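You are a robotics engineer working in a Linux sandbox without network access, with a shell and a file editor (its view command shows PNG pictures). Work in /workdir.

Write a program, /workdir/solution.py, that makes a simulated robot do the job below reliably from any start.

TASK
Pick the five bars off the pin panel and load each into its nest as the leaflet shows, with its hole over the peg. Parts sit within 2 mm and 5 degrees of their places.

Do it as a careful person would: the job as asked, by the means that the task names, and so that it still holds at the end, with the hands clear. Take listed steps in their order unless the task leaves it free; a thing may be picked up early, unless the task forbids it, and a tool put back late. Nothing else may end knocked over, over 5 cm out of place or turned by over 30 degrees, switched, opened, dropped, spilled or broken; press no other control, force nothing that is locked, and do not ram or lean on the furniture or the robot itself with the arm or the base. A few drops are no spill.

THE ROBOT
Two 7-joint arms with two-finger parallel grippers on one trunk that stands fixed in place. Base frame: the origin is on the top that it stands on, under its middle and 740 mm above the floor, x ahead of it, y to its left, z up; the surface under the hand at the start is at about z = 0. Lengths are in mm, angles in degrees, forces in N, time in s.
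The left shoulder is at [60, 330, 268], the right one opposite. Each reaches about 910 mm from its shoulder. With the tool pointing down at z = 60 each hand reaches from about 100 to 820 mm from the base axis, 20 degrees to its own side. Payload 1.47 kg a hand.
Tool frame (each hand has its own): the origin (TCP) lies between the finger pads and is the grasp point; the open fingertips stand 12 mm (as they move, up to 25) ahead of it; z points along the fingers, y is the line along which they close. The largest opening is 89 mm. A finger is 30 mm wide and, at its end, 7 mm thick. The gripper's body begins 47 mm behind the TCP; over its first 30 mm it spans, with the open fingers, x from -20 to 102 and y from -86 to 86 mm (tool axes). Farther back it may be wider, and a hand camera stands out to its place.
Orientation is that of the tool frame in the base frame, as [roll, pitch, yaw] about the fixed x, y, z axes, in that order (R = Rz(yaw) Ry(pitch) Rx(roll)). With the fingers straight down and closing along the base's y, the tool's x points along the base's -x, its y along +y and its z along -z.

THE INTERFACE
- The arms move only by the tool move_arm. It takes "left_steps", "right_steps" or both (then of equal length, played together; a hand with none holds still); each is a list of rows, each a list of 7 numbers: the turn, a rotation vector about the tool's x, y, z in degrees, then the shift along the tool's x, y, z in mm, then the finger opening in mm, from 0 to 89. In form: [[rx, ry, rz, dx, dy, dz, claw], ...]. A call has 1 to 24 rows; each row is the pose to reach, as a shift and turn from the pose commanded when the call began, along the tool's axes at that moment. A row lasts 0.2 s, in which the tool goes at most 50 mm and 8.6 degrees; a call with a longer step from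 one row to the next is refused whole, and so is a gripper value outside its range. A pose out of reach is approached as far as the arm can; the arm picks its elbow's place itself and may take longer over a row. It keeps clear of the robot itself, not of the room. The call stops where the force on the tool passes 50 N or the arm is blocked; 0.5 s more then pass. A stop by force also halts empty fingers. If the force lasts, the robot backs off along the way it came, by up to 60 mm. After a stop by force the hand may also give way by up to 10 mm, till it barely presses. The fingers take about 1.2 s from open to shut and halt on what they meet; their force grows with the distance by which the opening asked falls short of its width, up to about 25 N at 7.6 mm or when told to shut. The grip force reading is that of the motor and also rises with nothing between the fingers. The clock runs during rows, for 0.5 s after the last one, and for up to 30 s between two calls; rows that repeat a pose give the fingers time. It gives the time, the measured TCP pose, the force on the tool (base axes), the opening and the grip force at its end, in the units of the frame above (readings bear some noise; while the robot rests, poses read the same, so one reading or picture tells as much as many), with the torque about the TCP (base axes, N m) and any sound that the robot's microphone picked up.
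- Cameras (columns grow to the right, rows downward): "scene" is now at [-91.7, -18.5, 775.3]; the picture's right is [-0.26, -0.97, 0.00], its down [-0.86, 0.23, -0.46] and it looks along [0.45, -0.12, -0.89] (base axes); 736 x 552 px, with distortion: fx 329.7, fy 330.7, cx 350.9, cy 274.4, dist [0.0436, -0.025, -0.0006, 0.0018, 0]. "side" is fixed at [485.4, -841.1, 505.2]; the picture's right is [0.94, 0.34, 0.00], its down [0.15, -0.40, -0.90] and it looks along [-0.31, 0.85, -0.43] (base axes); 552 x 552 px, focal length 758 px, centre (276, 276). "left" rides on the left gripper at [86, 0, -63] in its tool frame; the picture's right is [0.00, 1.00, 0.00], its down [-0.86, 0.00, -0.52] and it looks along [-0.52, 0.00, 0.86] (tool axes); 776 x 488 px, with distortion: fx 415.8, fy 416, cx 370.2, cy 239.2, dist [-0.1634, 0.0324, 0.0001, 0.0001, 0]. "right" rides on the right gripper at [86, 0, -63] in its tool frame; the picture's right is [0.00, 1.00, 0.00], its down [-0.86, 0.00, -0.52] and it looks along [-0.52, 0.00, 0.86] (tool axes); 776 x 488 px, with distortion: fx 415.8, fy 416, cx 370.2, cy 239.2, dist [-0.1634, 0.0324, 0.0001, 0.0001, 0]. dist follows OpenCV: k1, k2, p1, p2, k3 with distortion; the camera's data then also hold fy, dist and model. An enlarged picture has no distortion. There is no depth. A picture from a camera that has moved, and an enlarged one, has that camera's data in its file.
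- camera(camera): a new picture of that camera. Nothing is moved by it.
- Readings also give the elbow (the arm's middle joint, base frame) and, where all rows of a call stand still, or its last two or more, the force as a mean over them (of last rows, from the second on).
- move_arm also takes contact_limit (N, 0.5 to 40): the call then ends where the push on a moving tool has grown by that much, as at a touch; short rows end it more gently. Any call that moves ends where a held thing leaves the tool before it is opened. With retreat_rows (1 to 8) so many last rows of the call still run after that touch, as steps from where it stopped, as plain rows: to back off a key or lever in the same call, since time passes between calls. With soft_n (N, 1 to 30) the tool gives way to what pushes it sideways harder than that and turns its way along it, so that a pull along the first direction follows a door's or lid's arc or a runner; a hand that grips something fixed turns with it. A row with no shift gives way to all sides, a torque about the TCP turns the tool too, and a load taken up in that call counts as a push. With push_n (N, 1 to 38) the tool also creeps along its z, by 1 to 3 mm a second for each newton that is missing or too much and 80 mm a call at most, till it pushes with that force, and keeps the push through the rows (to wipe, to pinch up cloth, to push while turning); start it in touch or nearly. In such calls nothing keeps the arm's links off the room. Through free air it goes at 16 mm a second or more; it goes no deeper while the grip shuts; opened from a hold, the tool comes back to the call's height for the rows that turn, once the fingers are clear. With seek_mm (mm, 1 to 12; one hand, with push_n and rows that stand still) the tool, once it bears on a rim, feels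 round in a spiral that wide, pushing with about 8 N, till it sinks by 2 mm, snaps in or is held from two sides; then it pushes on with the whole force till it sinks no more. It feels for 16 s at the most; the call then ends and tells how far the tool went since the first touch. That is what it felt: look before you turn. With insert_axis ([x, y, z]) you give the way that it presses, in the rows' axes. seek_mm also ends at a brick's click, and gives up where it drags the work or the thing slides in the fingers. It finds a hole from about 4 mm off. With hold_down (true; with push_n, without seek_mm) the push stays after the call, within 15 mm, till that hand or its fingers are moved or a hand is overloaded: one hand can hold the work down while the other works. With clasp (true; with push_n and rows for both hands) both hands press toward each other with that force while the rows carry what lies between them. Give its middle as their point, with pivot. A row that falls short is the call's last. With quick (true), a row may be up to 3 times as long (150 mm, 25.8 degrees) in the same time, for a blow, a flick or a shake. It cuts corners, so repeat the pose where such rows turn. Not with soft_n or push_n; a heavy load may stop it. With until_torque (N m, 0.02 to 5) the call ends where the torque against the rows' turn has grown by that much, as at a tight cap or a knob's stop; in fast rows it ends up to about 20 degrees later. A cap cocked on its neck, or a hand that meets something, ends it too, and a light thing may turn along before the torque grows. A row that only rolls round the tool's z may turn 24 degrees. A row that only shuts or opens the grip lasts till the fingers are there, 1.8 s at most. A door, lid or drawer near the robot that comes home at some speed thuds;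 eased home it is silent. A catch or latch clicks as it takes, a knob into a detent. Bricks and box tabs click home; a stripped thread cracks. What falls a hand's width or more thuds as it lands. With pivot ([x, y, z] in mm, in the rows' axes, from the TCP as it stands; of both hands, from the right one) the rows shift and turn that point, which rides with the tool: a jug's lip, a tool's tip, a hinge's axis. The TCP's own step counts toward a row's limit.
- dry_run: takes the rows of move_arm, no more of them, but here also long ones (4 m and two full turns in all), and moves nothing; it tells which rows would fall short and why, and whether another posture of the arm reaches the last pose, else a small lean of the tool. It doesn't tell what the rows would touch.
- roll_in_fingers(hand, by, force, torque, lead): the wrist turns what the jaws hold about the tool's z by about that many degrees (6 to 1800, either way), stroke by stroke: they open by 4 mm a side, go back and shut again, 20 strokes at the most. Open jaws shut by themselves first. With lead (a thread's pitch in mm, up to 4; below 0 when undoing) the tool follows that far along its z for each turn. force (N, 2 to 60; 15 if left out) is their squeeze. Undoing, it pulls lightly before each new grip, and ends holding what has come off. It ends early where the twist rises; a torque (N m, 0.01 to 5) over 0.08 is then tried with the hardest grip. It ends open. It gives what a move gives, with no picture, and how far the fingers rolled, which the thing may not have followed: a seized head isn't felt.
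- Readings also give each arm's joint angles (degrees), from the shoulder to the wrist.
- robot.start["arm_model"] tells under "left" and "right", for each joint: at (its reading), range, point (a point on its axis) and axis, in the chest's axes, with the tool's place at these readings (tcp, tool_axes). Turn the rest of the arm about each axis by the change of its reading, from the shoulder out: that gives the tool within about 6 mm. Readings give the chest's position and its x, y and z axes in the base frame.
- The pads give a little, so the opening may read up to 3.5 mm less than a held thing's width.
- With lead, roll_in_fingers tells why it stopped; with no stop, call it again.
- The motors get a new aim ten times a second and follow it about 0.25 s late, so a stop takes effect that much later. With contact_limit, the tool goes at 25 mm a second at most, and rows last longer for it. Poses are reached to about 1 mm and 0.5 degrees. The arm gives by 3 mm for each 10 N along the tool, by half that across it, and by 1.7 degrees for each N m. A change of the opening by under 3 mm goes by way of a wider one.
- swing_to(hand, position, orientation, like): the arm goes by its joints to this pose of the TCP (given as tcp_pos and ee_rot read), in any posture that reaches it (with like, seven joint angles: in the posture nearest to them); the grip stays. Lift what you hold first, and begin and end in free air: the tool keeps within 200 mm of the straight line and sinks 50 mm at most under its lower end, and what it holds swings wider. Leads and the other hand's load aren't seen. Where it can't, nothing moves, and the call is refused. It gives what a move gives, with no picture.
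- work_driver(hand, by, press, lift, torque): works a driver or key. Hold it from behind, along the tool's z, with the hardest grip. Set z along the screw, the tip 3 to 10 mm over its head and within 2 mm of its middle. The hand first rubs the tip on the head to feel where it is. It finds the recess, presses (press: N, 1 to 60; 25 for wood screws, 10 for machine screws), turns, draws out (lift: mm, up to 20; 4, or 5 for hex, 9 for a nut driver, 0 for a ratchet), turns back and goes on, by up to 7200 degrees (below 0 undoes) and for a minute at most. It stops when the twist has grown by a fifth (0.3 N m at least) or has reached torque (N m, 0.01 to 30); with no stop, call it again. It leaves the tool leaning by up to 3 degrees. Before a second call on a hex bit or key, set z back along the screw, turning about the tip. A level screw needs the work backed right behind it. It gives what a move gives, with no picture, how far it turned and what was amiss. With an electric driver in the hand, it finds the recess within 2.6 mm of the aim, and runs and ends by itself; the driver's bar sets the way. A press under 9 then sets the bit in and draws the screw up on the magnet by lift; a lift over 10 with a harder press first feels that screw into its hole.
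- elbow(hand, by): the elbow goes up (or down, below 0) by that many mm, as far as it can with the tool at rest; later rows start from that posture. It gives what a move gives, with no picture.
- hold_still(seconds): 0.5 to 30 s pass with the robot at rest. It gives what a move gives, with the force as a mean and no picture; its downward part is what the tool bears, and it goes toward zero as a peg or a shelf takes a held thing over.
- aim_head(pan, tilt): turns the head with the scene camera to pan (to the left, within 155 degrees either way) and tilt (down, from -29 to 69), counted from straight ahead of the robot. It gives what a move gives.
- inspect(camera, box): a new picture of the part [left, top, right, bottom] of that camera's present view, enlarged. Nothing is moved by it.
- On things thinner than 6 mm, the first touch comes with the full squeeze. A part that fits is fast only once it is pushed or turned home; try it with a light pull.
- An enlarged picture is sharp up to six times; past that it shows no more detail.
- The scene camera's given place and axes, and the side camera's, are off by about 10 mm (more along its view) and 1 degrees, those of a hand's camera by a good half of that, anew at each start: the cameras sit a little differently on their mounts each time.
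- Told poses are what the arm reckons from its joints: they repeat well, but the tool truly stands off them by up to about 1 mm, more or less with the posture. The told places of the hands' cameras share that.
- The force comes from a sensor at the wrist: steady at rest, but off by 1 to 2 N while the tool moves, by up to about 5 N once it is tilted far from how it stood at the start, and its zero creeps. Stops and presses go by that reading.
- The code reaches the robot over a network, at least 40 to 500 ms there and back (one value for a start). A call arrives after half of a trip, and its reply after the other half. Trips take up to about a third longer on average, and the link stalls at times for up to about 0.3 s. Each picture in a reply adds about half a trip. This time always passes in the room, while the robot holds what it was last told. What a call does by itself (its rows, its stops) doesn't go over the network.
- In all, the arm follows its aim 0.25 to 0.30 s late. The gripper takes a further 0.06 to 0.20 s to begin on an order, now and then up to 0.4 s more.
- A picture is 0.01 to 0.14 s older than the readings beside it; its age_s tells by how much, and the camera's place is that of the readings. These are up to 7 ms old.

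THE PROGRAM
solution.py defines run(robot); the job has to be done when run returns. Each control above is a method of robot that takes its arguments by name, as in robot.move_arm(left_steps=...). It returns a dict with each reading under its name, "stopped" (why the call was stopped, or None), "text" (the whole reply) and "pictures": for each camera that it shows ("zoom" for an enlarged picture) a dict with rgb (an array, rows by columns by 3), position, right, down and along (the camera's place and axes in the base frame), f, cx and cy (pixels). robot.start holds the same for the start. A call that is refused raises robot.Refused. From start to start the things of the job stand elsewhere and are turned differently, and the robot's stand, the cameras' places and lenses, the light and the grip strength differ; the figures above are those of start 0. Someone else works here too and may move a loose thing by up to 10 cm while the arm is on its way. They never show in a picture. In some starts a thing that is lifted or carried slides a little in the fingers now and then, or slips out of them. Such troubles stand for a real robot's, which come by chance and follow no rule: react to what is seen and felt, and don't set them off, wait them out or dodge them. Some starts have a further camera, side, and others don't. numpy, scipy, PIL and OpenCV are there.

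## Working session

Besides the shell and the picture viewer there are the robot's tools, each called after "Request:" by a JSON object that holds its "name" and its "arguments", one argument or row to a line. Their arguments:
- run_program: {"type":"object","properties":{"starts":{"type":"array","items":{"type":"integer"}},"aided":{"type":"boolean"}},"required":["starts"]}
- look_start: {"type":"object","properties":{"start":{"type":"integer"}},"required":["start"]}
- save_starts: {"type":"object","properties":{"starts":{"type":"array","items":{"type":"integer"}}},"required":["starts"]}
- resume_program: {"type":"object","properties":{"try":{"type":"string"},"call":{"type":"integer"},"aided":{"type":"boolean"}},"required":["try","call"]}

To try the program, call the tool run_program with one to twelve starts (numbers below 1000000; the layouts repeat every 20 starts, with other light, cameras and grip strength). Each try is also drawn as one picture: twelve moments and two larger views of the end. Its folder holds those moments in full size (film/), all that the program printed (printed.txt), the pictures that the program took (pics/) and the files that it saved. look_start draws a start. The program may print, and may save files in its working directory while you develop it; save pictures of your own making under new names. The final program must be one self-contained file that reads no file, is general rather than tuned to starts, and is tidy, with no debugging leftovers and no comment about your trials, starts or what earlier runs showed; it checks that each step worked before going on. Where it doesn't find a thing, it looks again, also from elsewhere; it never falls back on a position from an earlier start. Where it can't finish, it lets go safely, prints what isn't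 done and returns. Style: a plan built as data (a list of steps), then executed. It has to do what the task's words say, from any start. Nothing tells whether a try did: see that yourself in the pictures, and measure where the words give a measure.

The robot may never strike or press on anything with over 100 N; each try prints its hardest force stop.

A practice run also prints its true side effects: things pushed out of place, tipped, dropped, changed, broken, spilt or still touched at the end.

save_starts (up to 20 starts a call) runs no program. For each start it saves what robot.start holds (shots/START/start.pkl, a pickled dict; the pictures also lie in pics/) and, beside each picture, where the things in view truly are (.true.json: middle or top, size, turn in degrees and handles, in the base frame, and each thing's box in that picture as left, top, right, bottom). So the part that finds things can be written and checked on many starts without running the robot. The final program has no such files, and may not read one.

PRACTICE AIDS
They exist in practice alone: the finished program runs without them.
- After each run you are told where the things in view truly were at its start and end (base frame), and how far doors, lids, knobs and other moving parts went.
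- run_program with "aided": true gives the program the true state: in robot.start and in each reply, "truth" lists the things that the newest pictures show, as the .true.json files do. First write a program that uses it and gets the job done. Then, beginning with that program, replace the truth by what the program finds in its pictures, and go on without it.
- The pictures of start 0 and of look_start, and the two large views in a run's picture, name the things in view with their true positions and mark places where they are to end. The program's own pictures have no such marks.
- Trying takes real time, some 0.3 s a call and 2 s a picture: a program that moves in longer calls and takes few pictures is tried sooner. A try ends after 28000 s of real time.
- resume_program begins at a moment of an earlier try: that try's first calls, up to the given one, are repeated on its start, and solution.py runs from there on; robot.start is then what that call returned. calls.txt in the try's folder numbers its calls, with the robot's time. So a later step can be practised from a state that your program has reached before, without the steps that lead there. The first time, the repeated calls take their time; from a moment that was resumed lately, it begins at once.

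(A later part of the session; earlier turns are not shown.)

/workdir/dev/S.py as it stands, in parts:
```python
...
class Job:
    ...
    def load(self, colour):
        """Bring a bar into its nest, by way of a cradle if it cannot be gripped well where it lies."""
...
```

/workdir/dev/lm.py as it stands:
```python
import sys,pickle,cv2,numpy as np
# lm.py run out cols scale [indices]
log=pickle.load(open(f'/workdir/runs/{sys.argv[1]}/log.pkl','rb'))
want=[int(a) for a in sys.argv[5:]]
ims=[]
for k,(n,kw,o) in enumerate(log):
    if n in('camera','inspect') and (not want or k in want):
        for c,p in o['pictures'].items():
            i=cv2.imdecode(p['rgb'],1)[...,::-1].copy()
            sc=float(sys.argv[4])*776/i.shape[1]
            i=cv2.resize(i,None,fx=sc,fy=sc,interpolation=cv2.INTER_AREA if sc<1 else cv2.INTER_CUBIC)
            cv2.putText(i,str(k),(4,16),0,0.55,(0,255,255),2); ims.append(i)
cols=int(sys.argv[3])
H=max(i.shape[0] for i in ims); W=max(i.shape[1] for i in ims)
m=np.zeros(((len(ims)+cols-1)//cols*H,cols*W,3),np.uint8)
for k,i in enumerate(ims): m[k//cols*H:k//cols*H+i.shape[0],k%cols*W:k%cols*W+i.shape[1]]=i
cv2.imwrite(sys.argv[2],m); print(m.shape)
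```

View /workdir/runs/010_start0/film.png

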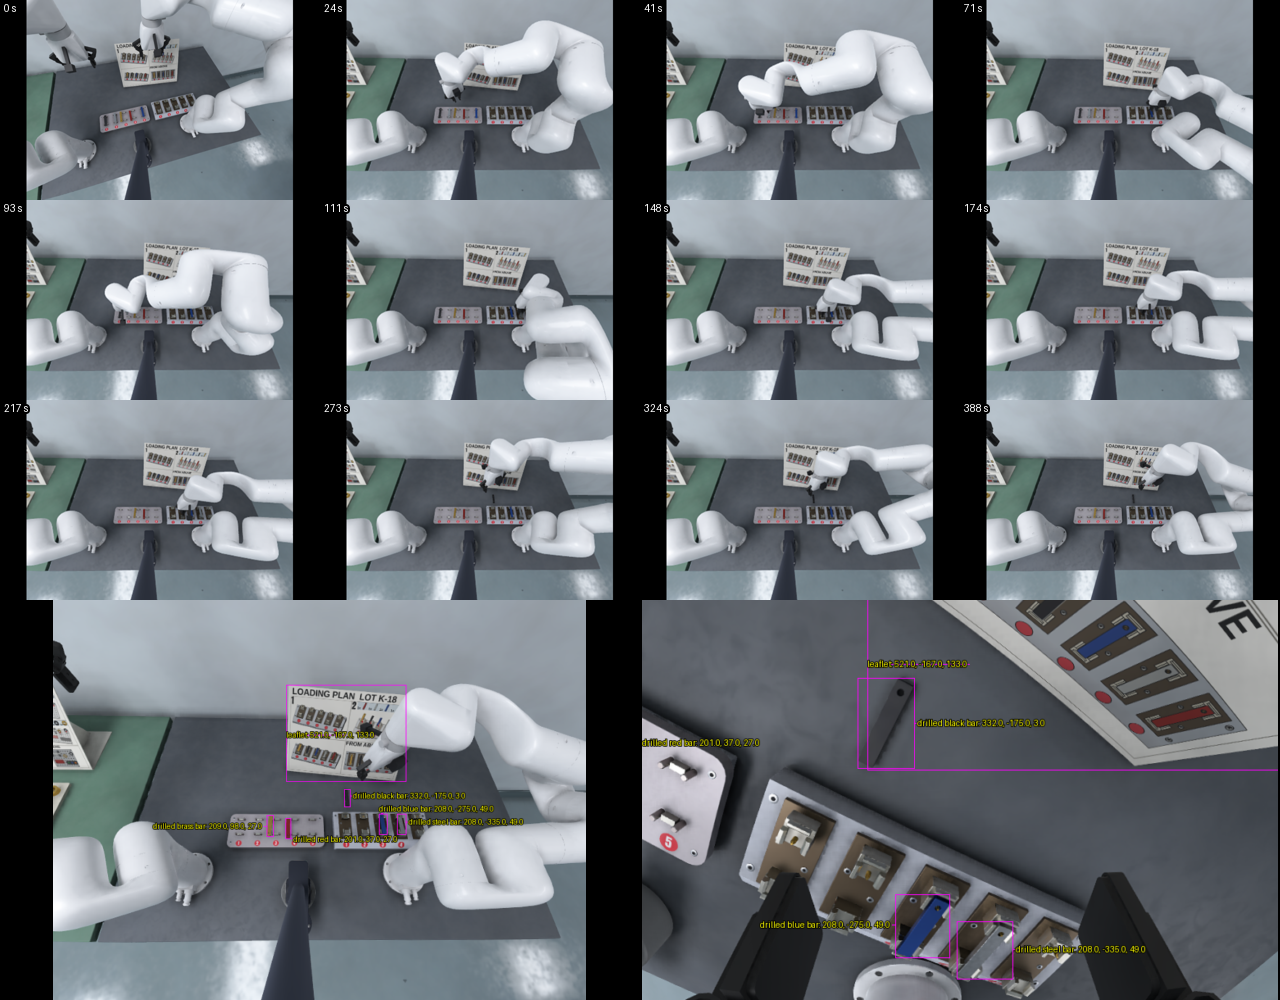

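```bash
cd /workdir && cat > dev/ls.py <<'E'
import sys,pickle,numpy as np
np.set_printoptions(precision=1,suppress=True,linewidth=220)
log=pickle.load(open(f'/workdir/runs/{sys.argv[1]}/log.pkl','rb'))
a,b=(int(sys.argv[2]),int(sys.argv[3])) if len(sys.argv)>3 else (0,10**6)
for k,(n,kw,o) in enumerate(log):
    if not a<=k<=b: continue
    if isinstance(o,str): print(k,n,'REFUSED',o[:100]); continue
    if n=='dry_run': print(k,n,'ok' if 'every row' in o['text'] else o['text'][:200]); continue
    if n=='move_arm' and 'right_steps' in kw or n=='swing_to':
        print(k,f"t{o['time']:.0f}",len(kw.get('right_steps',[])),np.array(o['right_tcp_pos']),np.array(o['right_ee_rot']),'F',np.array(o['right_wrist_force']),'gap',o['right_finger_gap'],'J7',o['right_joint angles'][6],'CL' if 'contact_limit' in kw else '',(o['stopped'] or '')[:30])
    else: print(k,n,o.get('bench',{}).get('held'))
E
python dev/ls.py 010_start0 20 135
```

```text
20 dry_run ok
21 t35 5 [169.2 130.6 176. ] [179.8  -5.7  -0.2] F [0.2 0.2 0.5] gap 22.1 J7 84.0  
22 camera None
23 dry_run ok
24 t44 8 [208.9 -45.4 108.7] [-179.7    8.9    0. ] F [ 0.   0.5 -0.2] gap 22.1 J7 51.0  
25 camera None
26 t46 4 [208.6 -45.1  71.6] [179.8   9.3   0. ] F [0.  0.8 0. ] gap 22.1 J7 49.0  
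27 camera None
28 t50 14 [209.4 -44.7  51.5] [179.9   8.8   0. ] F [0.1 0.2 1.3] gap 22.1 J7 48.1 CL 
29 t52 1 [209.4 -44.8  51.5] [179.9   8.8   0. ] F [-0.2  0.4  0. ] gap 12.8 J7 48.1  
30 t53 4 [209.1 -45.2  67.3] [179.9   8.8   0. ] F [-0.1  0.4 -0.3] gap 12.8 J7 49.2  
31 t55 4 [209.4 -44.6 111.5] [179.9   8.8   0. ] F [ 0.   0.5 -0.2] gap 12.8 J7 51.3  
32 dry_run ok
33 t58 11 [ 211.3 -275.1  108. ] [179.9   9.2   0. ] F [ 0.   0.5 -0.3] gap 12.8 J7 28.6  
34 camera blue
35 t60 4 [ 211.7 -274.9   81. ] [179.8   8.9   0. ] F [-0.3  0.5 -0.4] gap 12.8 J7 28.2  
36 camera blue
37 t66 20 [ 212.1 -275.1   66.5] [-179.7    8.7    0.1] F [-0.4  0.5  0.3] gap 12.8 J7 27.7 CL stopped in row 20 (right hand)
38 t67 1 [ 212.1 -275.2   66.4] [-179.7    8.7    0.1] F [-0.4  0.7 -0.2] gap 22.1 J7 27.7  
39 t69 4 [ 211.8 -275.3   82. ] [-179.7    8.6    0.1] F [-0.3  0.8 -0.3] gap 22.1 J7 27.9  
40 t70 3 [ 211.5 -274.7  116.3] [-179.7    8.6    0.1] F [0.2 0.2 0.1] gap 22.1 J7 28.4  
41 camera None
42 dry_run ok
43 t76 24 [ 211.8 -274.5  116.2] [-168.7    1.6  155.1] F [-0.3  0.1 -0.5] gap 22.1 J7 -91.0  
44 t81 20 [201.7 135.6 107.7] [-179.6    9.1  179.7] F [0.2 0.6 0.7] gap 22.1 J7 -106.7  
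45 camera None
46 t83 4 [201.2 134.6  71. ] [179.9   9.1 179.6] F [0.1 0.3 0.3] gap 22.1 J7 -108.9  
47 camera None
48 t88 14 [200.2 135.4  51.7] [ 179.8    9.1 -179.9] F [-0.1  0.5  0.3] gap 22.1 J7 -111.3 CL 
49 t89 1 [200.2 135.3  51.6] [ 179.9    9.1 -179.9] F [-0.1  0.8  0.4] gap 12.8 J7 -111.3  
50 t91 4 [200.2 136.   67.6] [ 179.8    9.1 -179.9] F [ 0.4  0.4 -0.2] gap 12.8 J7 -109.9  
51 t92 4 [200.  135.  111.2] [ 179.9    9.1 -179.9] F [ 0.2  0.7 -1. ] gap 12.8 J7 -105.9  
52 dry_run ok
53 t98 24 [199.8 135.6 111.5] [179.8   9.   32.2] F [ 0.2  0.3 -0.9] gap 12.8 J7 12.4  
54 t104 23 [ 211.4 -335.8  108.1] [179.8   9.    0. ] F [ 0.1  0.3 -0.5] gap 12.8 J7 -32.6  
55 camera steel
56 t106 4 [ 211.8 -334.6   80.4] [179.9   9.   -0.4] F [-0.6  0.7 -0.3] gap 12.8 J7 -32.1  
57 camera steel
58 t111 20 [ 213.2 -334.5   66.6] [179.9   9.1   0.1] F [-0.2  0.7  0.1] gap 12.8 J7 -25.7 CL stopped in row 20 (right hand)
59 t113 1 [ 212.1 -334.7   66.7] [179.9   9.1   0.1] F [-0.2  0.4 -0.1] gap 22.1 J7 -25.7  
60 t114 4 [ 212.3 -334.3   83. ] [179.9   9.1   0.1] F [-0.1  0.2 -0.1] gap 22.1 J7 -27.7  
61 t116 3 [ 212.6 -334.7  116.8] [179.9   9.    0. ] F [-0.5  0.8 -0.4] gap 22.1 J7 -28.5  
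62 camera None
63 dry_run right hand would fall short: row 13, 14, 15, 16, 17 (row 13: the arm would meet the robot's body; short by 0.0 mm and 4.0 degrees; another posture of the arm reaches the last pose)
64 dry_run ok
65 t122 24 [207.3 119.1 113.7] [179.8  -1.4 154.7] F [0.1 0.7 0.2] gap 22.1 J7 -119.9  
66 t124 5 [206.9 194.6 110.1] [ 179.8   -3.1 -179.3] F [0.2 0.3 0.2] gap 22.1 J7 -139.0  
67 camera None
68 t126 4 [206.6 194.   72.3] [179.9  -3.1 179.6] F [-0.3  0.2 -0.2] gap 22.1 J7 -140.0  
69 camera None
70 t131 14 [203.6 195.7  51.4] [-179.7   -3.1  179.6] F [-0.4  0.6 -0.3] gap 22.1 J7 -138.9 CL 
71 t132 1 [203.6 195.8  51.5] [-179.7   -3.1  179.6] F [-0.1  0.4 -0.2] gap 12.8 J7 -138.9  
72 t134 4 [204.6 195.4  68.5] [-179.7   -3.1  179.6] F [-0.2  0.4 -0.1] gap 12.8 J7 -138.0  
73 t135 4 [203.6 195.3 112.4] [-179.7   -3.1  179.6] F [ 0.   0.4 -0.4] gap 12.8 J7 -135.7  
74 dry_run ok
75 t140 16 [ 208.6 -215.1  109. ] [179.9  -3.  179.6] F [0.2 0.4 0. ] gap 12.8 J7 -109.7  
76 camera black
77 t142 5 [ 206.9 -215.3   80.7] [ 179.9   -3.2 -179.9] F [ 0.2  0.5 -0.5] gap 12.8 J7 -109.5  
78 camera black
79 t148 20 [ 207.2 -214.5   66.7] [-180.    -3.1 -179.9] F [0.1 0.8 0.6] gap 12.8 J7 -109.0 CL stopped in row 19 (right hand)
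80 t149 1 [ 207.1 -214.5   66.6] [-180.    -3.1 -179.9] F [0.1 0.5 0. ] gap 21.8 J7 -109.0  
81 t150 4 [ 206.6 -214.5   82.7] [ 179.9   -3.  -179.9] F [-0.1  0.4  0. ] gap 21.8 J7 -109.5  
82 t152 3 [ 207.1 -214.8  117.1] [ 180.    -3.  -179.8] F [-0.1  0.  -0.1] gap 21.8 J7 -110.1  
83 camera None
84 dry_run ok
85 t154 1 [ 208.  -214.6  124.9] [ 179.9   -3.6 -179.9] F [-0.1  0.4 -0.2] gap 21.8 J7 -110.3  
86 camera None
87 t156 4 [ 207.6 -214.8   88.4] [-179.9   -2.  -179.9] F [0.4 0.2 0.1] gap 21.8 J7 -109.3  
88 camera None
89 t160 15 [ 208.9 -214.8   66.7] [ 180.    -2.9 -179.9] F [ 0.1  0.4 -0.2] gap 21.8 J7 -109.4 CL 
90 t162 1 [ 208.9 -214.8   66.7] [ 180.    -2.9 -179.9] F [-0.3  0.4 -0.1] gap 12.8 J7 -109.4  
91 t163 4 [ 208.5 -214.6   82.6] [ 180.    -2.9 -179.9] F [-0.3  0.2 -0.4] gap 12.8 J7 -109.9  
92 t165 3 [ 208.4 -214.8  111.9] [ 180.    -2.9 -179.8] F [-0.2  0.4 -0.2] gap 12.8 J7 -109.9  
93 dry_run ok
94 t166 3 [ 211.7 -215.   108.4] [180.   -8.9 179.7] F [ 0.   0.7 -0.2] gap 12.8 J7 -112.4  
95 camera black
96 t169 4 [ 210.9 -214.7   81.3] [-179.8   -6.8 -179.9] F [-0.5  0.3 -0.2] gap 12.8 J7 -111.2  
97 camera black
98 t172 21 [ 211.9 -215.3   75.7] [ 179.7   -6.1 -179.9] F [ 0.4 -0.3  0.4] gap 12.8 J7 -111.3 CL stopped in row 9 (right hand):
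99 t173 2 [ 211.6 -215.1   81.8] [ 179.7   -6.2 -179.9] F [-0.2  0.6 -0.4] gap 12.8 J7 -111.5  
100 t174 1 [ 211.9 -215.4   80.7] [ 179.8   -5.7 -179.4] F [0.1 0.8 0.1] gap 12.8 J7 -111.7  
101 camera black
102 t179 20 [ 209.9 -215.1   68.2] [-179.7   -5.7 -179.9] F [-3.1  0.4  2.3] gap 12.8 J7 -110.6 CL stopped in row 18 (right hand)
103 t180 2 [ 210.7 -215.1   74.2] [-179.8   -5.7 -180. ] F [-2.   0.3  0.2] gap 12.8 J7 -110.8  
104 t181 1 [ 211.6 -215.1   80.6] [-179.7   -6.2 -180. ] F [ 0.   0.5 -0.4] gap 12.8 J7 -111.2  
105 camera black
106 t184 19 [ 212.6 -214.5   75.7] [ 179.7   -5.8 -179.9] F [-0.3  0.6  0.6] gap 12.8 J7 -111.5 CL stopped in row 10 (right hand)
107 t185 2 [ 212.1 -214.4   81.6] [ 179.7   -5.8 -179.9] F [0.3 0.4 0. ] gap 12.8 J7 -111.6  
108 t186 1 [ 211.2 -215.4   80.5] [-179.7   -6.3 -179.9] F [ 0.2  0.6 -0.3] gap 12.8 J7 -111.5  
109 camera black
110 t192 20 [ 210.  -215.1   68.2] [ 179.8   -5.7 -179.9] F [-0.8  0.3  1. ] gap 12.8 J7 -111.4 CL stopped in row 20 (right hand)
111 t193 1 [ 211.  -215.1   68. ] [ 179.8   -5.7 -179.9] F [0.  0.6 0.5] gap 21.8 J7 -111.4  
112 t194 4 [ 210.4 -215.2   84.2] [ 179.7   -5.7 -179.9] F [-0.3  0.5 -0.5] gap 21.8 J7 -111.8  
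113 t196 3 [ 210.7 -214.7  118.1] [ 179.7   -5.7 -179.9] F [ 0.   0.6 -0.4] gap 21.8 J7 -112.2  
114 camera None
115 dry_run ok
116 t198 1 [ 208.2 -215.   125.1] [ 179.8   -3.7 -179.9] F [ 0.3  0.6 -0.1] gap 21.8 J7 -111.2  
117 camera None
118 t200 4 [ 207.9 -215.1   87.3] [-179.7   -2.9  179.5] F [ 0.2  0.5 -0.3] gap 21.8 J7 -109.7  
119 camera None
120 t204 14 [ 207.2 -215.3   66.9] [ 179.8   -1.3 -179.9] F [0.  0.6 0.5] gap 21.8 J7 -109.5 CL 
121 t206 1 [ 207.1 -215.3   66.8] [ 179.8   -1.3 -179.9] F [0.2 0.4 0.6] gap 12.8 J7 -109.5  
122 t207 4 [ 206.9 -215.4   83.3] [ 179.8   -1.2 -179.9] F [ 0.3  0.6 -0.4] gap 12.8 J7 -110.1  
123 t209 3 [ 206.8 -215.7  111.7] [ 179.8   -1.3 -179.9] F [-0.1  0.7  0. ] gap 12.8 J7 -110.0  
124 dry_run ok
125 t210 3 [ 210.7 -215.5  107.9] [179.8  -6.1 179.6] F [ 0.   0.4 -0.4] gap 12.8 J7 -112.0  
126 camera black
127 t212 4 [ 209.8 -214.6   81.4] [-179.9   -4.1 -179.8] F [-0.2  0.6 -0.3] gap 12.8 J7 -111.0  
128 camera black
129 t216 20 [ 210.5 -215.2   75.9] [-179.9   -4.1 -179.9] F [-0.5  0.4  1.1] gap 12.8 J7 -110.7 CL stopped in row 11 (right hand)
130 t217 2 [ 209.7 -215.6   81.7] [-179.8   -4.1 -179.9] F [-0.1  0.4 -0.2] gap 12.8 J7 -110.9  
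131 t218 1 [ 210.  -215.3   80.7] [-179.9   -4.6 -179.9] F [-0.1  0.8 -0.1] gap 12.8 J7 -111.2  
132 camera black
133 t221 19 [ 209.9 -214.3   75.7] [-179.4   -4.1 -179.9] F [0.3 0.5 0.5] gap 12.8 J7 -110.2 CL stopped in row 9 (right hand):
134 t222 2 [ 209.9 -214.3   82.1] [-179.4   -4.1 -179.9] F [ 0.3  0.5 -0.2] gap 12.8 J7 -110.4  
135 t223 1 [ 209.7 -215.4   81. ] [-179.9   -4.1 -179.9] F [ 0.1  0.2 -0.3] gap 12.8 J7 -111.0  
```

```bash
cd /workdir && python dev/lm.py 010_start0 dev/a.png 2 1.0 76 78 83 97
```

```text
(976, 1552, 3)
```

View /workdir/dev/a.png

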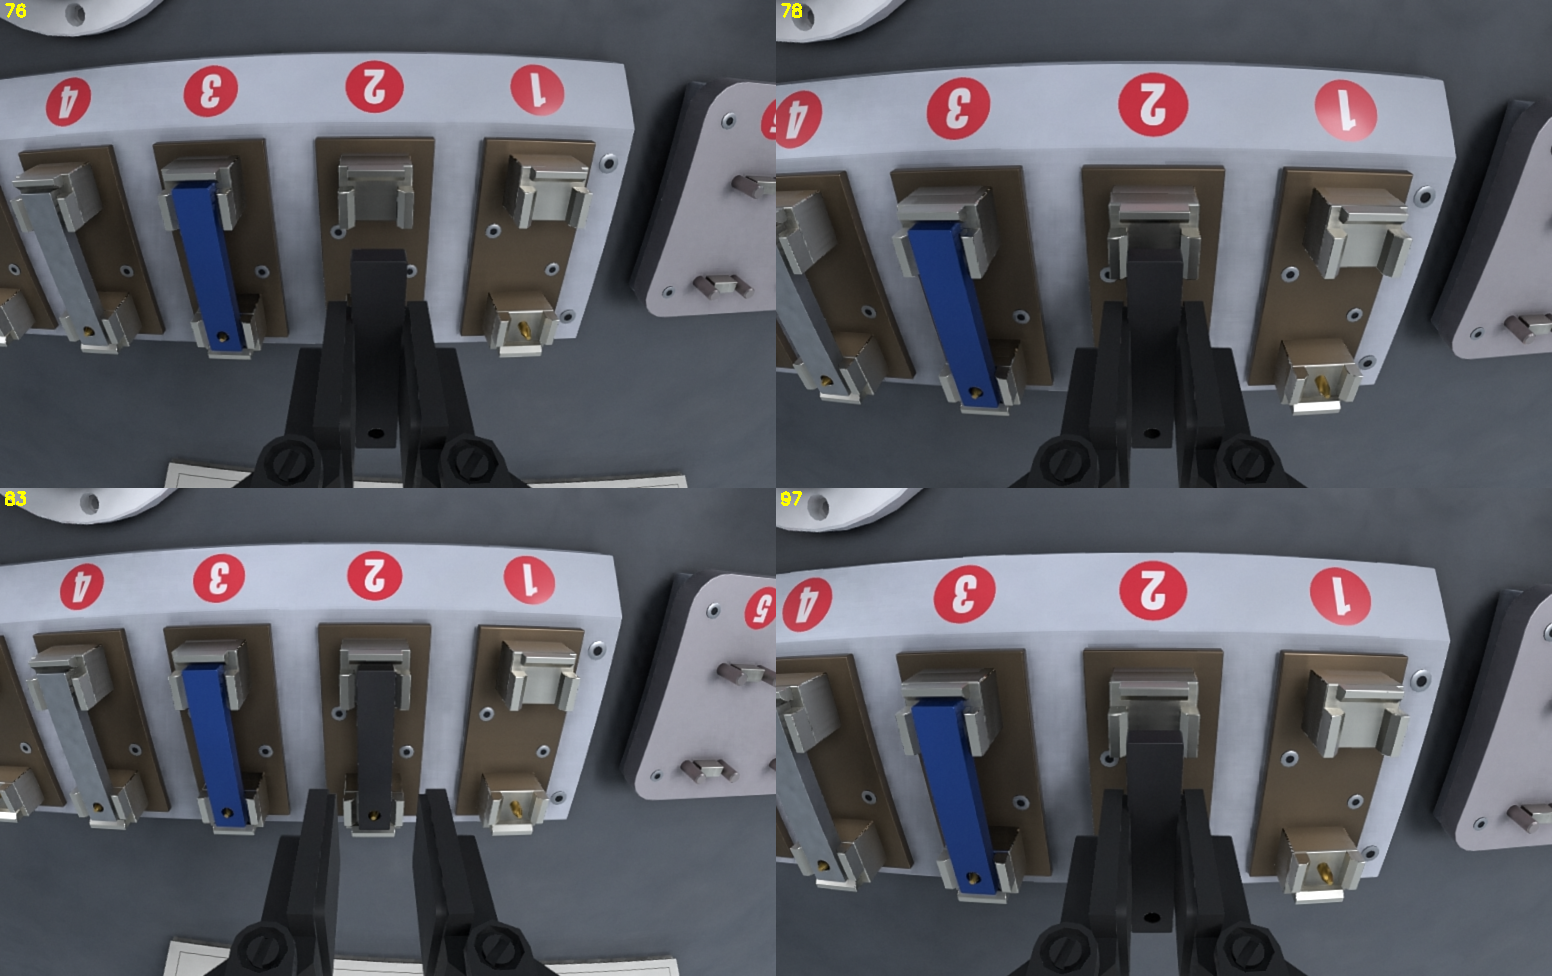

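```bash
cd /workdir && cp solution.py dev/sol_010.py && cat > solution.py <<'E'
import pickle
def run(robot):
    out=[]
    for box in ([300,230,440,470],[330,235,420,315],[330,390,420,470]):
        p=robot.inspect(camera="right",box=box)["pictures"]["zoom"]
        print(box,p["rgb"].shape,p["f"],p["cx"],p["cy"],p["along"])
        out.append(p)
    pickle.dump(out,open("zooms.pkl","wb"))
E
sed -n 70,82p runs/010_start0/calls.txt
```

```text
70 130.6 s move_arm
71 132.2 s move_arm
72 133.7 s move_arm
73 135.3 s move_arm
74 135.6 s dry_run
75 140.0 s move_arm
76 140.2 s camera
77 142.3 s move_arm
78 142.6 s camera
79 147.5 s move_arm
80 148.9 s move_arm
81 150.5 s move_arm
82 151.9 s move_arm
```

Request:
{"name": "resume_program", "arguments": {
  "try": "010_start0",
  "call": 77
}}

```text
start 0: the program ran to its end; ended at 144 s after 3 calls; force stops 0; side effects: ld black is still touched; picture: runs/011_start0/film.png
truly, at the start (base frame, mm): drilled brass bar middle [209.0, 98.0, 27.0], turned 87.0 degrees; drilled black bar middle [205.0, 195.0, 34.0], turned -90.0 degrees; drilled blue bar middle [205.0, -45.0, 34.0], turned -90.0 degrees; drilled steel bar middle [205.0, 135.0, 34.0], turned 90.0 degrees; drilled red bar middle [201.0, 37.0, 27.0], turned 90.0 degrees; leaflet middle [521.0, -167.0, 133.0], turned -96.0 degrees
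truly, at the end (base frame, mm): drilled brass bar middle [209.0, 98.0, 27.0], turned 87.0 degrees; drilled black bar middle [208.0, -215.0, 63.0], turned -90.0 degrees; drilled blue bar middle [208.0, -275.0, 49.0], turned -90.0 degrees; drilled steel bar middle [208.0, -335.0, 49.0], turned -90.0 degrees; drilled red bar middle [201.0, 37.0, 27.0], turned 90.0 degrees; leaflet middle [521.0, -167.0, 133.0], turned -96.0 degrees
[300, 230, 440, 470] (487, 776, 3) 798.4 388.3 17.6 [ 0.4701  0.0024 -0.8826]
[330, 235, 420, 315] (487, 776, 3) 2516.0 358.3 25.3 [ 0.4699  0.002  -0.8827]
[330, 390, 420, 470] (487, 776, 3) 2254.4 360.6 -835.4 [ 0.4699  0.0019 -0.8827]
```

```bash
cd /workdir && python -c "
import pickle,cv2,numpy as np
z=pickle.load(open('runs/011_start0/zooms.pkl','rb'))
im=[np.clip((p['rgb'][...,::-1]/255.)**0.6*300,0,255).astype(np.uint8) for p in z]
cv2.imwrite('dev/a.png',np.vstack([np.hstack(im[:2]),np.hstack([im[2],im[2]*0])]))"
```

```text
(no output)
```

View /workdir/dev/a.png

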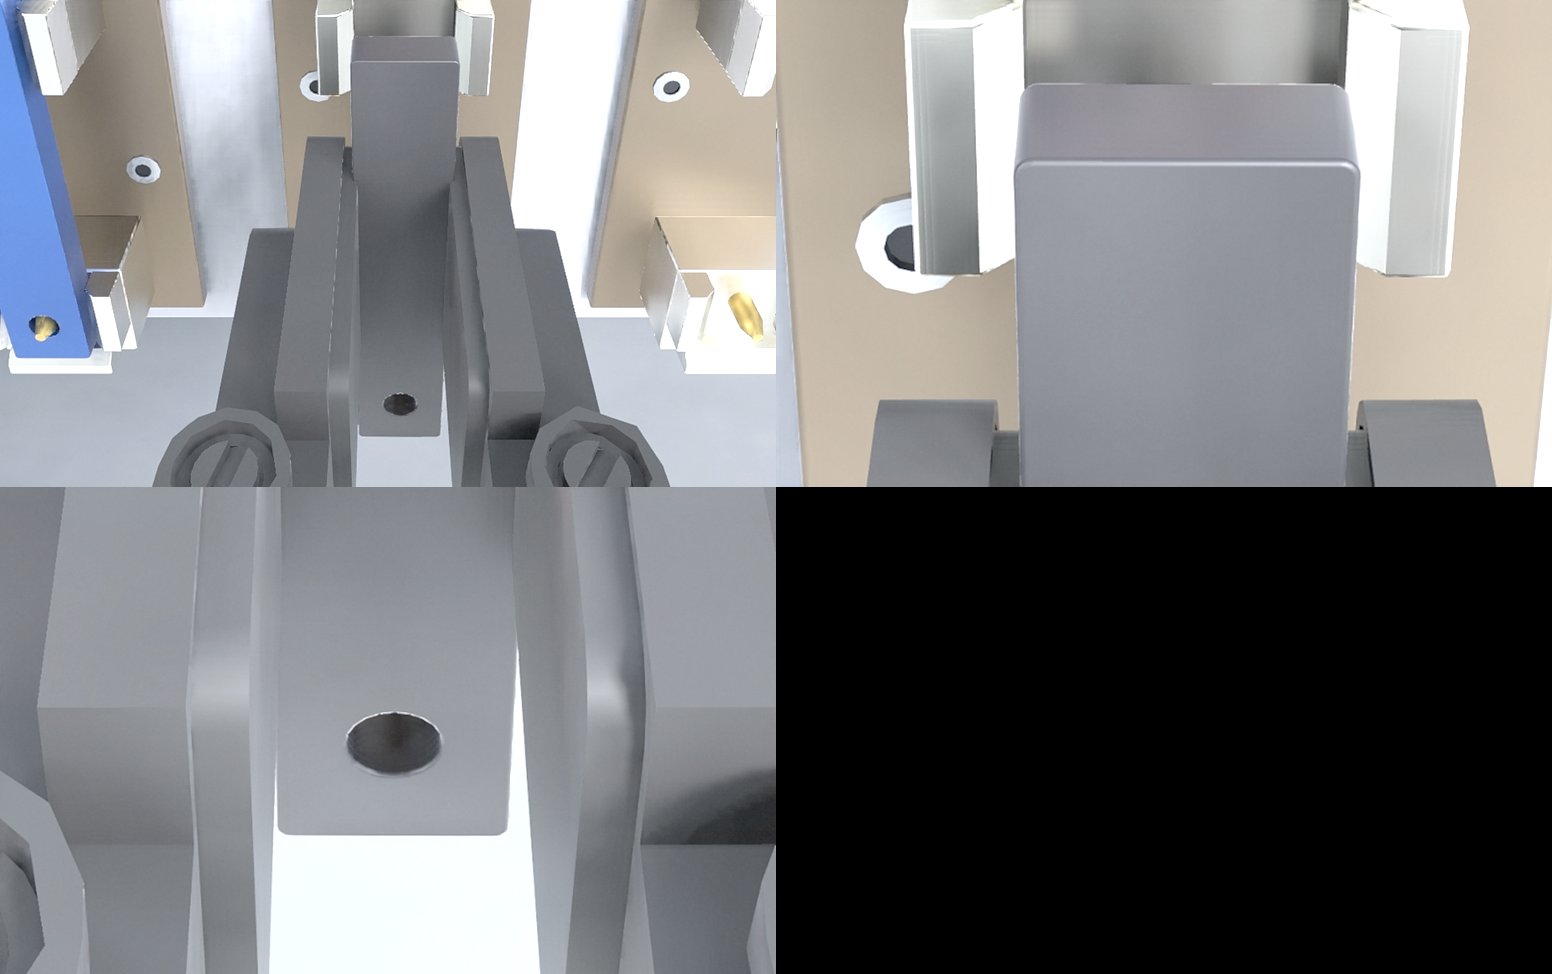

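```bash
cd /workdir && python dev/ls.py 010_start1 18 121 | cut -c1-200
```

```text
18 t28 11 [ 193.1 -202.   179.3] [179.7   3.9  45.4] F [ 0.4  0.1 -0.1] gap 22.4 J7 -6.9  
19 camera None
20 dry_run ok
21 t30 5 [  99.8 -129.6  178.4] [176.9  -1.9  45.3] F [ 0.1 -0.1 -0.4] gap 22.4 J7 13.9  
22 camera None
23 dry_run ok
24 t37 8 [ 247.1 -240.5  109.9] [-180.     0.    45.4] F [-0.1  0.2  0.2] gap 22.4 J7 -20.1  
25 camera None
26 t39 4 [ 247.4 -240.2   72.1] [180.    0.2  44.9] F [ 0.5 -0.1  0. ] gap 22.4 J7 -19.6  
27 camera None
28 t44 14 [ 249.2 -240.5   52.1] [-180.    -0.3   44.9] F [0.1 0.  0.2] gap 22.4 J7 -20.0 CL 
29 t45 1 [ 249.2 -240.5   52.1] [-180.    -0.3   44.9] F [0.1 0.1 0.1] gap 12.8 J7 -20.0  
30 t47 4 [ 248.3 -240.6   68.8] [-180.    -0.3   45. ] F [0.  0.2 0. ] gap 12.8 J7 -20.0  
31 t48 4 [ 248.7 -240.   112. ] [-180.    -0.3   44.9] F [ 0.1  0.  -0.2] gap 12.8 J7 -19.9  
32 dry_run ok
33 t51 10 [ 412.7 -401.2  108.4] [-180.    -0.3   44.9] F [-0.1 -0.1 -0.1] gap 12.8 J7 -51.9  
34 camera blue
35 t53 4 [ 411.8 -400.2   81. ] [-179.9    0.2   45. ] F [ 0.2 -0.3 -0.1] gap 12.8 J7 -52.9  
36 camera blue
37 t58 20 [ 412.9 -400.6   67.4] [-180.     0.    45.4] F [0.  0.1 0.6] gap 12.8 J7 -54.9 CL stopped in row 20 (right hand)
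38 t60 1 [ 412.8 -400.5   67.2] [-180.     0.5   45.4] F [0.4 0.  0.2] gap 21.6 J7 -54.2  
39 t61 4 [ 413.4 -400.6   84.1] [179.9   0.5  45.5] F [-0.2  0.1  0.2] gap 21.6 J7 -52.9  
40 t62 3 [ 412.9 -400.5  117.8] [179.9   0.5  45.5] F [0.3 0.  0.1] gap 21.6 J7 -51.2  
41 camera None
42 dry_run ok
43 t67 14 [ 160.8 -158.6  109.2] [179.7   0.5  44.8] F [ 0.2 -0.1  0.2] gap 21.6 J7 2.5  
44 camera None
45 t69 4 [ 161.6 -158.1   71.7] [-179.8   -0.1   44.3] F [ 0.1 -0.3 -0.2] gap 21.6 J7 2.4  
46 camera None
47 t72 14 [ 161.9 -157.8   60.9] [-179.8   -0.2   44.3] F [ 0.4 -0.3  0.1] gap 21.6 J7 0.2 CL 
48 t73 1 [ 161.9 -157.8   60.9] [-179.8   -0.2   44.3] F [ 0.  -0.1  0. ] gap 21.6 J7 0.2  
49 t75 5 [ 162.2 -157.4  111.7] [-179.8   -0.2   44.3] F [ 0.3  0.3 -0.4] gap 21.6 J7 0.6  
50 dry_run ok
51 t77 3 [ 162.1 -157.8  109.3] [179.7  -0.2  44.8] F [ 0.1 -0.5  0. ] gap 21.6 J7 0.6  
52 camera None
53 t79 4 [ 161.5 -158.3   72.4] [-179.8    0.5   44.3] F [ 0.  -0.1 -0.1] gap 21.6 J7 0.4  
54 camera None
55 t84 14 [ 161.4 -157.8   51.2] [-179.9   -0.2   44.2] F [-0.1 -0.1  0.2] gap 21.6 J7 57.1 CL 
56 t86 1 [ 161.4 -157.8   51.3] [179.9  -0.3  44.5] F [0.3 0.3 0.5] gap 12.8 J7 57.0  
57 t88 4 [ 161.6 -157.7   67. ] [179.9  -0.2  44.4] F [ 0.   0.1 -0.5] gap 12.8 J7 56.0  
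58 t89 4 [ 161.5 -158.   111.8] [179.9  -0.2  44.5] F [ 0.   0.1 -0.3] gap 12.8 J7 54.6  
59 dry_run ok
60 t95 24 [ 161.4 -157.7  111.3] [-179.8   -0.2 -102.8] F [ 0.   0.  -0.4] gap 12.8 J7 175.5  
61 t99 15 [ 327.4 -316.6  109.7] [ 179.9   -0.1 -134.7] F [-0.5  0.1 -0.3] gap 12.8 J7 130.8  
62 camera brass
63 t101 5 [ 327.4 -315.4   79.9] [-179.7   -0.2 -135.2] F [-0.1  0.1 -0.3] gap 12.8 J7 132.0  
64 camera brass
65 t106 20 [ 327.8 -316.1   66.7] [ 179.9    0.3 -135.2] F [-0.5 -0.3  1. ] gap 12.8 J7 131.0 CL stopped in row 20 (right hand)
66 t108 1 [ 327.8 -316.2   66.7] [ 179.9    0.8 -135.2] F [-0.1  0.  -0.1] gap 21.6 J7 130.4  
67 t109 4 [ 328.2 -316.4   82.5] [ 179.9    0.8 -135.3] F [-0.6 -0.3  0.1] gap 21.6 J7 130.4  
68 t111 3 [ 327.9 -316.5  117.1] [ 179.9    0.8 -135.3] F [ 0.2 -0.3  0.2] gap 21.6 J7 130.2  
69 camera None
70 dry_run ok
71 t117 24 [ 328.4 -316.1  116.8] [-179.9   -0.1   19.5] F [ 0.1 -0.1  0.3] gap 21.6 J7 -6.4  
72 t121 16 [ 120.3 -113.8  109.6] [-180.     0.    44.8] F [-0.3 -0.3  0.1] gap 21.6 J7 19.7  
73 camera None
74 t123 4 [ 120.5 -113.4   71.9] [-179.9    0.    44.8] F [-0.2 -0.1  0.5] gap 21.6 J7 19.4  
75 camera None
76 t127 14 [ 120.7 -112.5   51.9] [-179.9    0.    44.8] F [-0.1  0.1  0.1] gap 21.6 J7 19.2 CL 
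77 t129 1 [ 120.7 -112.5   51.9] [-179.9    0.    44.7] F [-0.1 -0.1  0.1] gap 12.8 J7 19.2  
78 t130 4 [ 120.5 -113.2   68.2] [-179.9    0.    44.7] F [-0.4  0.  -0.7] gap 12.8 J7 19.3  
79 t132 4 [ 120.9 -112.9  112.3] [-179.9    0.    44.7] F [-0.3  0.1 -0.3] gap 12.8 J7 19.3  
80 dry_run ok
81 t138 24 [ 120.6 -112.8  112. ] [-179.8    0.  -109.1] F [-0.3  0.   0. ] gap 12.8 J7 151.1  
82 t143 22 [ 455.6 -443.   108.5] [ 179.8    0.1 -134.6] F [-0.5  0.1 -0.6] gap 12.8 J7 118.4  
83 camera steel
84 t145 4 [ 454.4 -443.4   80.5] [-179.7    1.1 -135.2] F [-0.1 -0.1 -0.1] gap 12.8 J7 118.4  
85 camera steel
86 t149 20 [ 455.8 -443.3   75.3] [ 180.     1.9 -135.1] F [-0.3  0.3  0.8] gap 12.8 J7 117.0 CL stopped in row 12 (right hand)
87 t150 2 [ 455.4 -442.9   81.4] [ 180.     1.9 -135.1] F [-0.2 -0.1 -0.6] gap 12.8 J7 116.9  
88 t151 1 [ 454.6 -443.9   79.6] [ 179.9    1.4 -134.6] F [-0.2  0.1 -0.3] gap 12.8 J7 117.1  
89 camera steel
90 t155 19 [ 453.7 -443.7   69. ] [-180.     1.5 -135.1] F [-0.6 -0.6  0.5] gap 12.8 J7 117.9 CL stopped in row 17 (right hand)
91 t156 2 [ 454.4 -442.8   74.9] [ 179.9    1.5 -135.2] F [-1.1 -0.6 -0.1] gap 12.8 J7 117.8  
92 t157 1 [ 455.3 -443.6   80.5] [ 180.     2.  -134.7] F [-0.5  0.2  0. ] gap 12.8 J7 116.2  
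93 camera steel
94 t161 20 [ 455.7 -442.6   75.7] [ 180.     1.6 -134.7] F [-0.3  0.   0.6] gap 12.8 J7 117.3 CL stopped in row 10 (right hand)
95 t162 2 [ 455.2 -442.6   81.5] [-180.     1.5 -134.7] F [-0.3  0.  -0.4] gap 12.8 J7 117.2  
96 t163 1 [ 455.1 -442.6   79.8] [ 179.9    2.  -135.2] F [-0.3  0.5 -0.5] gap 12.8 J7 116.9  
97 camera steel
98 t168 20 [ 454.4 -444.4   69.2] [-180.     1.5 -134.7] F [-0.9  0.3  1.1] gap 12.8 J7 117.3 CL stopped in row 18 (right hand)
99 t169 2 [ 454.2 -444.2   74.6] [ 179.9    1.5 -134.7] F [-0.3  0.1 -0.6] gap 12.8 J7 117.0  
100 t170 1 [ 455.6 -442.6   80. ] [-180.     1.9 -135.1] F [-0.4 -0.2 -0.4] gap 12.8 J7 117.0  
101 camera steel
102 t175 20 [ 453.8 -443.7   69.3] [-180.     1.8 -134.9] F [-1.6 -1.7  0.6] gap 12.8 J7 117.0 CL stopped in row 17 (right hand)
103 t176 2 [ 453.9 -442.9   74.7] [ 180.     1.9 -134.7] F [-0.8 -1.  -0.4] gap 12.8 J7 116.7  
104 t177 1 [ 455.8 -442.9   80.3] [ 180.     1.9 -134.7] F [-0.4  0.  -0.3] gap 12.8 J7 116.7  
105 camera steel
106 t180 20 [ 456.  -444.1   75.4] [-179.9    2.2 -134.8] F [-0.2  0.5  0.3] gap 12.8 J7 116.3 CL stopped in row 12 (right hand)
107 t181 2 [ 455.4 -443.6   81.1] [-179.8    1.7 -134.8] F [-0.5  0.4 -0.3] gap 12.8 J7 117.0  
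108 t183 3 [ 455.4 -443.5  111.4] [-179.9    1.7 -134.8] F [-0.3  0.4 -0.4] gap 12.8 J7 116.3  
109 dry_run ok
110 t185 8 [ 555.9 -384.4   73.8] [-179.9    1.7 -134.8] F [-0.4  0.2 -0.4] gap 12.8 J7 131.0  
111 t191 24 [ 555.5 -384.6   38.9] [-179.8    1.7 -134.8] F [-0.1  0.  -0.4] gap 12.8 J7 131.9 CL 
112 t194 13 [ 555.5 -384.2   25.7] [-179.8    1.7 -134.8] F [-0.2  0.2  0.1] gap 12.8 J7 132.2 CL stopped in row 11 (right hand)
113 t195 1 [ 555.4 -384.3   25.8] [-179.8    1.7 -134.8] F [-0.3  0.1  0.4] gap 22.0 J7 132.2  
114 t198 8 [ 555.3 -384.3  112.1] [-179.8    1.7 -134.8] F [-0.3  0.4 -0.2] gap 22.0 J7 129.7  
115 dry_run ok
116 t203 24 [ 556.  -384.6  349.6] [-179.8    3.6  -32.1] F [-0.6  0.4 -0.1] gap 88.8 J7 26.1  
117 t206 12 [ 567.4 -340.7  188.2] [-179.9    4.    -6.5] F [-0.3 -0.1  0.3] gap 88.8 J7 8.4  
118 camera None
119 dry_run ok
120 t211 16 [ 524.  -426.2  185.4] [-179.9   -7.7   -6.6] F [-0.1  0.   0.6] gap 88.8 J7 -6.5  
121 camera None
```

```bash
cd /workdir && python - <<'E'
import pickle
log=pickle.load(open('runs/010_start1/log.pkl','rb'))
for k in (24,28,43,45,47,48,53,55,58,72,76):
    o=log[k][2]; print(k,o['right_tcp_pos'],o['right_joint angles'],o['right_elbow'])
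print(log[47][2]['text']); print(log[55][2]['text']); print(log[42][2]['text']); print(log[50][2]['text'])
print(log[0][2]['arm_model']['right'])
print(log[37][2]['text'])
E
cat dev/kin.py
```

```text
24 [247.1, -240.5, 109.9] [25.3, -50.0, 0.3, 176.2, 0.3, 53.8, -20.1] [-112.9, -410.9, 496.2]
28 [249.2, -240.5, 52.1] [25.1, -34.9, 0.3, 180.7, 0.5, 34.0, -20.0] [-52.9, -383.0, 537.9]
43 [160.8, -158.6, 109.2] [46.0, -53.9, 18.0, 176.7, 16.9, 57.5, 2.5] [-96.0, -468.0, 481.1]
45 [161.6, -158.1, 71.7] [47.2, -45.9, 19.6, 180.7, 20.0, 45.2, 2.4] [-73.1, -447.0, 507.1]
47 [161.9, -157.8, 60.9] [45.5, -43.0, 23.3, 181.2, 24.1, 41.7, 0.2] [-70.0, -432.8, 514.9]
48 [161.9, -157.8, 60.9] [45.5, -43.0, 23.3, 181.2, 24.1, 41.7, 0.2] [-70.0, -432.8, 514.9]
53 [161.5, -158.3, 72.4] [44.8, -45.9, 22.5, 180.0, 22.7, 46.4, 0.4] [-79.9, -440.0, 507.0]
55 [161.4, -157.8, 51.2] [104.2, -63.7, -67.7, 177.1, -66.6, 64.6, 57.1] [169.1, -564.0, 416.2]
58 [161.5, -158.0, 111.8] [104.5, -74.0, -51.8, 173.3, -50.7, 78.2, 54.6] [167.9, -584.0, 380.1]
72 [120.3, -113.8, 109.6] [62.2, -44.7, 15.2, 173.2, 13.7, 51.3, 19.7] [-32.0, -473.9, 512.1]
76 [120.7, -112.5, 51.9] [62.4, -29.7, 17.5, 177.0, 16.3, 32.5, 19.2] [-1.0, -413.2, 547.0]
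time: 72.4
left_tcp_pos: [305.8, 158.4, 469.8]
left_ee_rot: [179.9, -0.2, 180.0]
left_wrist_force: [-0.1, -0.1, 0.5]
left_torque: [0.0, -0.02, 0.0]
left_finger_gap: 88.8
left_grasp_force: 0.2
left_joint angles: [40.4, -27.0, -3.4, 101.8, -1.6, 105.3, -143.1]
left_elbow: [-4.1, 387.9, 553.0]
right_tcp_pos: [161.9, -157.8, 60.9]
right_ee_rot: [-179.8, -0.2, 44.3]
right_wrist_force: [0.4, -0.3, 0.1]
right_torque: [0.04, 0.05, 0.0]
right_finger_gap: 21.6
right_grasp_force: 0.1
right_joint angles: [45.5, -43.0, 23.3, 181.2, 24.1, 41.7, 0.2]
right_elbow: [-70.0, -432.8, 514.9]
right hand out of reach, approached as far as the arm can: row 11 (row 11: the arm would meet the robot's body; short by 4.0 mm and 0.0 degrees)
right joints allow a turn about the tool's z of: [0.0, -180.0]
chest position: [0.2, 0.1, 268.2]
chest axes: [[1.0, 0.0, 0.0], [0.0, 1.0, 0.0], [0.0, 0.0, 1.0]]
head pan, tilt: [44.7, 61.9]
time: 84.5
left_tcp_pos: [305.8, 158.4, 469.8]
left_ee_rot: [179.9, -0.2, 180.0]
left_wrist_force: [-0.3, 0.0, 0.1]
left_torque: [0.0, -0.04, 0.0]
left_finger_gap: 88.8
left_grasp_force: 0.1
left_joint angles: [40.4, -27.0, -3.4, 101.8, -1.6, 105.3, -143.1]
left_elbow: [-4.1, 387.9, 553.0]
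right_tcp_pos: [161.4, -157.8, 51.2]
right_ee_rot: [-179.9, -0.2, 44.2]
right_wrist_force: [-0.1, -0.1, 0.2]
right_torque: [0.02, 0.0, 0.01]
right_finger_gap: 21.6
right_grasp_force: 0.1
right_joint angles: [104.2, -63.7, -67.7, 177.1, -66.6, 64.6, 57.1]
right_elbow: [169.1, -564.0, 416.2]
right joints allow a turn about the tool's z of: [140.0, -240.0]
chest position: [0.2, 0.1, 268.2]
chest axes: [[1.0, 0.0, 0.0], [0.0, 1.0, 0.0], [0.0, 0.0, 1.0]]
head pan, tilt: [44.7, 61.9]
every row is in reach
every row is in reach
{'at': [-54.42, -25.26, 15.87, 127.8, 6.89, 76.7, 138.37], 'range': [[-175.0, 175.0], [-116.0, 118.0], [-175.0, 175.0], [-3.0, 181.0], [-175.0, 175.0], [-95.0, 178.0], [-175.0, 175.0]], 'point': [[60.0, -330.0, 0.0], [60.0, -330.0, 0.0], [-12.8, -228.3, 265.0], [25.5, -257.1, 286.6], [294.2, -483.2, 282.7], [294.2, -483.2, 282.7], [351.0, -533.6, 185.7]], 'axis': [[0.0, 0.0, 1.0], [0.8133, 0.5819, 0.0], [-0.2483, 0.3471, 0.9044], [0.6384, 0.7608, -0.1167], [0.7279, -0.6461, -0.2299], [0.6638, 0.7479, 0.0], [0.0002, -0.0002, -1.0]], 'slides': [False, False, False, False, False, False, False], 'tcp': [351.1, -533.6, 35.9], 'tool_axes': [[-1.0, -0.0006, -0.0002], [-0.0006, 1.0, -0.0002], [0.0002, -0.0002, -1.0]]}
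time: 58.4
left_tcp_pos: [305.8, 158.4, 469.8]
left_ee_rot: [179.9, -0.2, 180.0]
left_wrist_force: [-0.3, 0.5, -0.2]
left_torque: [-0.07, -0.05, 0.01]
left_finger_gap: 88.8
left_grasp_force: 0.0
left_joint angles: [40.4, -27.0, -3.4, 101.8, -1.6, 105.3, -143.1]
left_elbow: [-4.1, 387.9, 553.0]
right_tcp_pos: [412.9, -400.6, 67.4]
right_ee_rot: [-180.0, 0.0, 45.4]
right_wrist_force: [0.0, 0.1, 0.6]
right_torque: [0.0, 0.01, 0.01]
right_finger_gap: 12.8
right_grasp_force: 24.8
right_joint angles: [12.1, -3.3, -23.7, 151.0, -2.5, 32.1, -54.9]
right_elbow: [95.0, -344.1, 563.0]
right joints allow a turn about the tool's z of: [230.0, -120.0]
chest position: [0.2, 0.1, 268.2]
chest axes: [[1.0, 0.0, 0.0], [0.0, 1.0, 0.0], [0.0, 0.0, 1.0]]
head pan, tilt: [44.7, 61.9]
stopped in row 20 (right hand): the force on the tool changed by as much as was asked; the commanded pose now lies on the row's line, as far along as the tool got
import numpy as np, pickle
from scipy.spatial.transform import Rotation as Rot
from base import down
st=pickle.load(open('/workdir/shots/0/start.pkl','rb'))
def fk(m,q,chest=np.array([0,0,268.1])):
    R=np.eye(3);t=np.zeros(3);pts=[];axs=[]
    for p,a,d in zip(m['point'],m['axis'],np.radians(np.array(q)-m['at'])):
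        p=np.array(p);a=np.array(a);a=a/np.linalg.norm(a)
        pts.append(R@p+t+chest);axs.append(R@a)
        Ri=Rot.from_rotvec(a*d).as_matrix(); t=t+R@(p-Ri@p); R=R@Ri
    return R@m['tcp']+t+chest,R@np.array(m['tool_axes']).T,np.array(pts),np.array(axs)
def ik(m,p,R,q,it=100):
    q=np.array(q,float); lo,hi=np.array(m['range']).T
    for _ in range(it):
        P,RR,pts,axs=fk(m,q)
        e=np.r_[p-P,200*Rot.from_matrix(R@RR.T).as_rotvec()]
        if np.linalg.norm(e)<0.05: return q
        J=np.r_[np.cross(axs,P-pts).T,200*axs.T]
        dq=J.T@np.linalg.solve(J@J.T+100*np.eye(6),e); dq=np.degrees(dq); dq*=min(1,15/np.abs(dq).max())
        q=np.clip(q+dq,lo,hi)
    return None
if __name__=='__main__':
    m=st['arm_model']['right']; np.set_printoptions(precision=0,suppress=True,linewidth=150)
    print(fk(m,[42.9, -65.8, -21.2, 180.0, -21.5, 66.2, -137.0])[0])
    rng=np.random.default_rng(0); lo,hi=np.array(m['range']).T
    sols=[]
    for k in range(150):
        q=ik(m,np.array([205,-330,68.]),down(180),rng.uniform(lo,hi))
        if q is not None: sols.append(q)
    sols.sort(key=lambda q:q[0])
    for q in sols:
        _,_,pts,_=fk(m,q)
        if pts[3][2]>330 and q[1]<0: print(q,'elbow',pts[3],'wrist',pts[4],'margin',np.minimum(q-lo,hi-q).min().round())
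```

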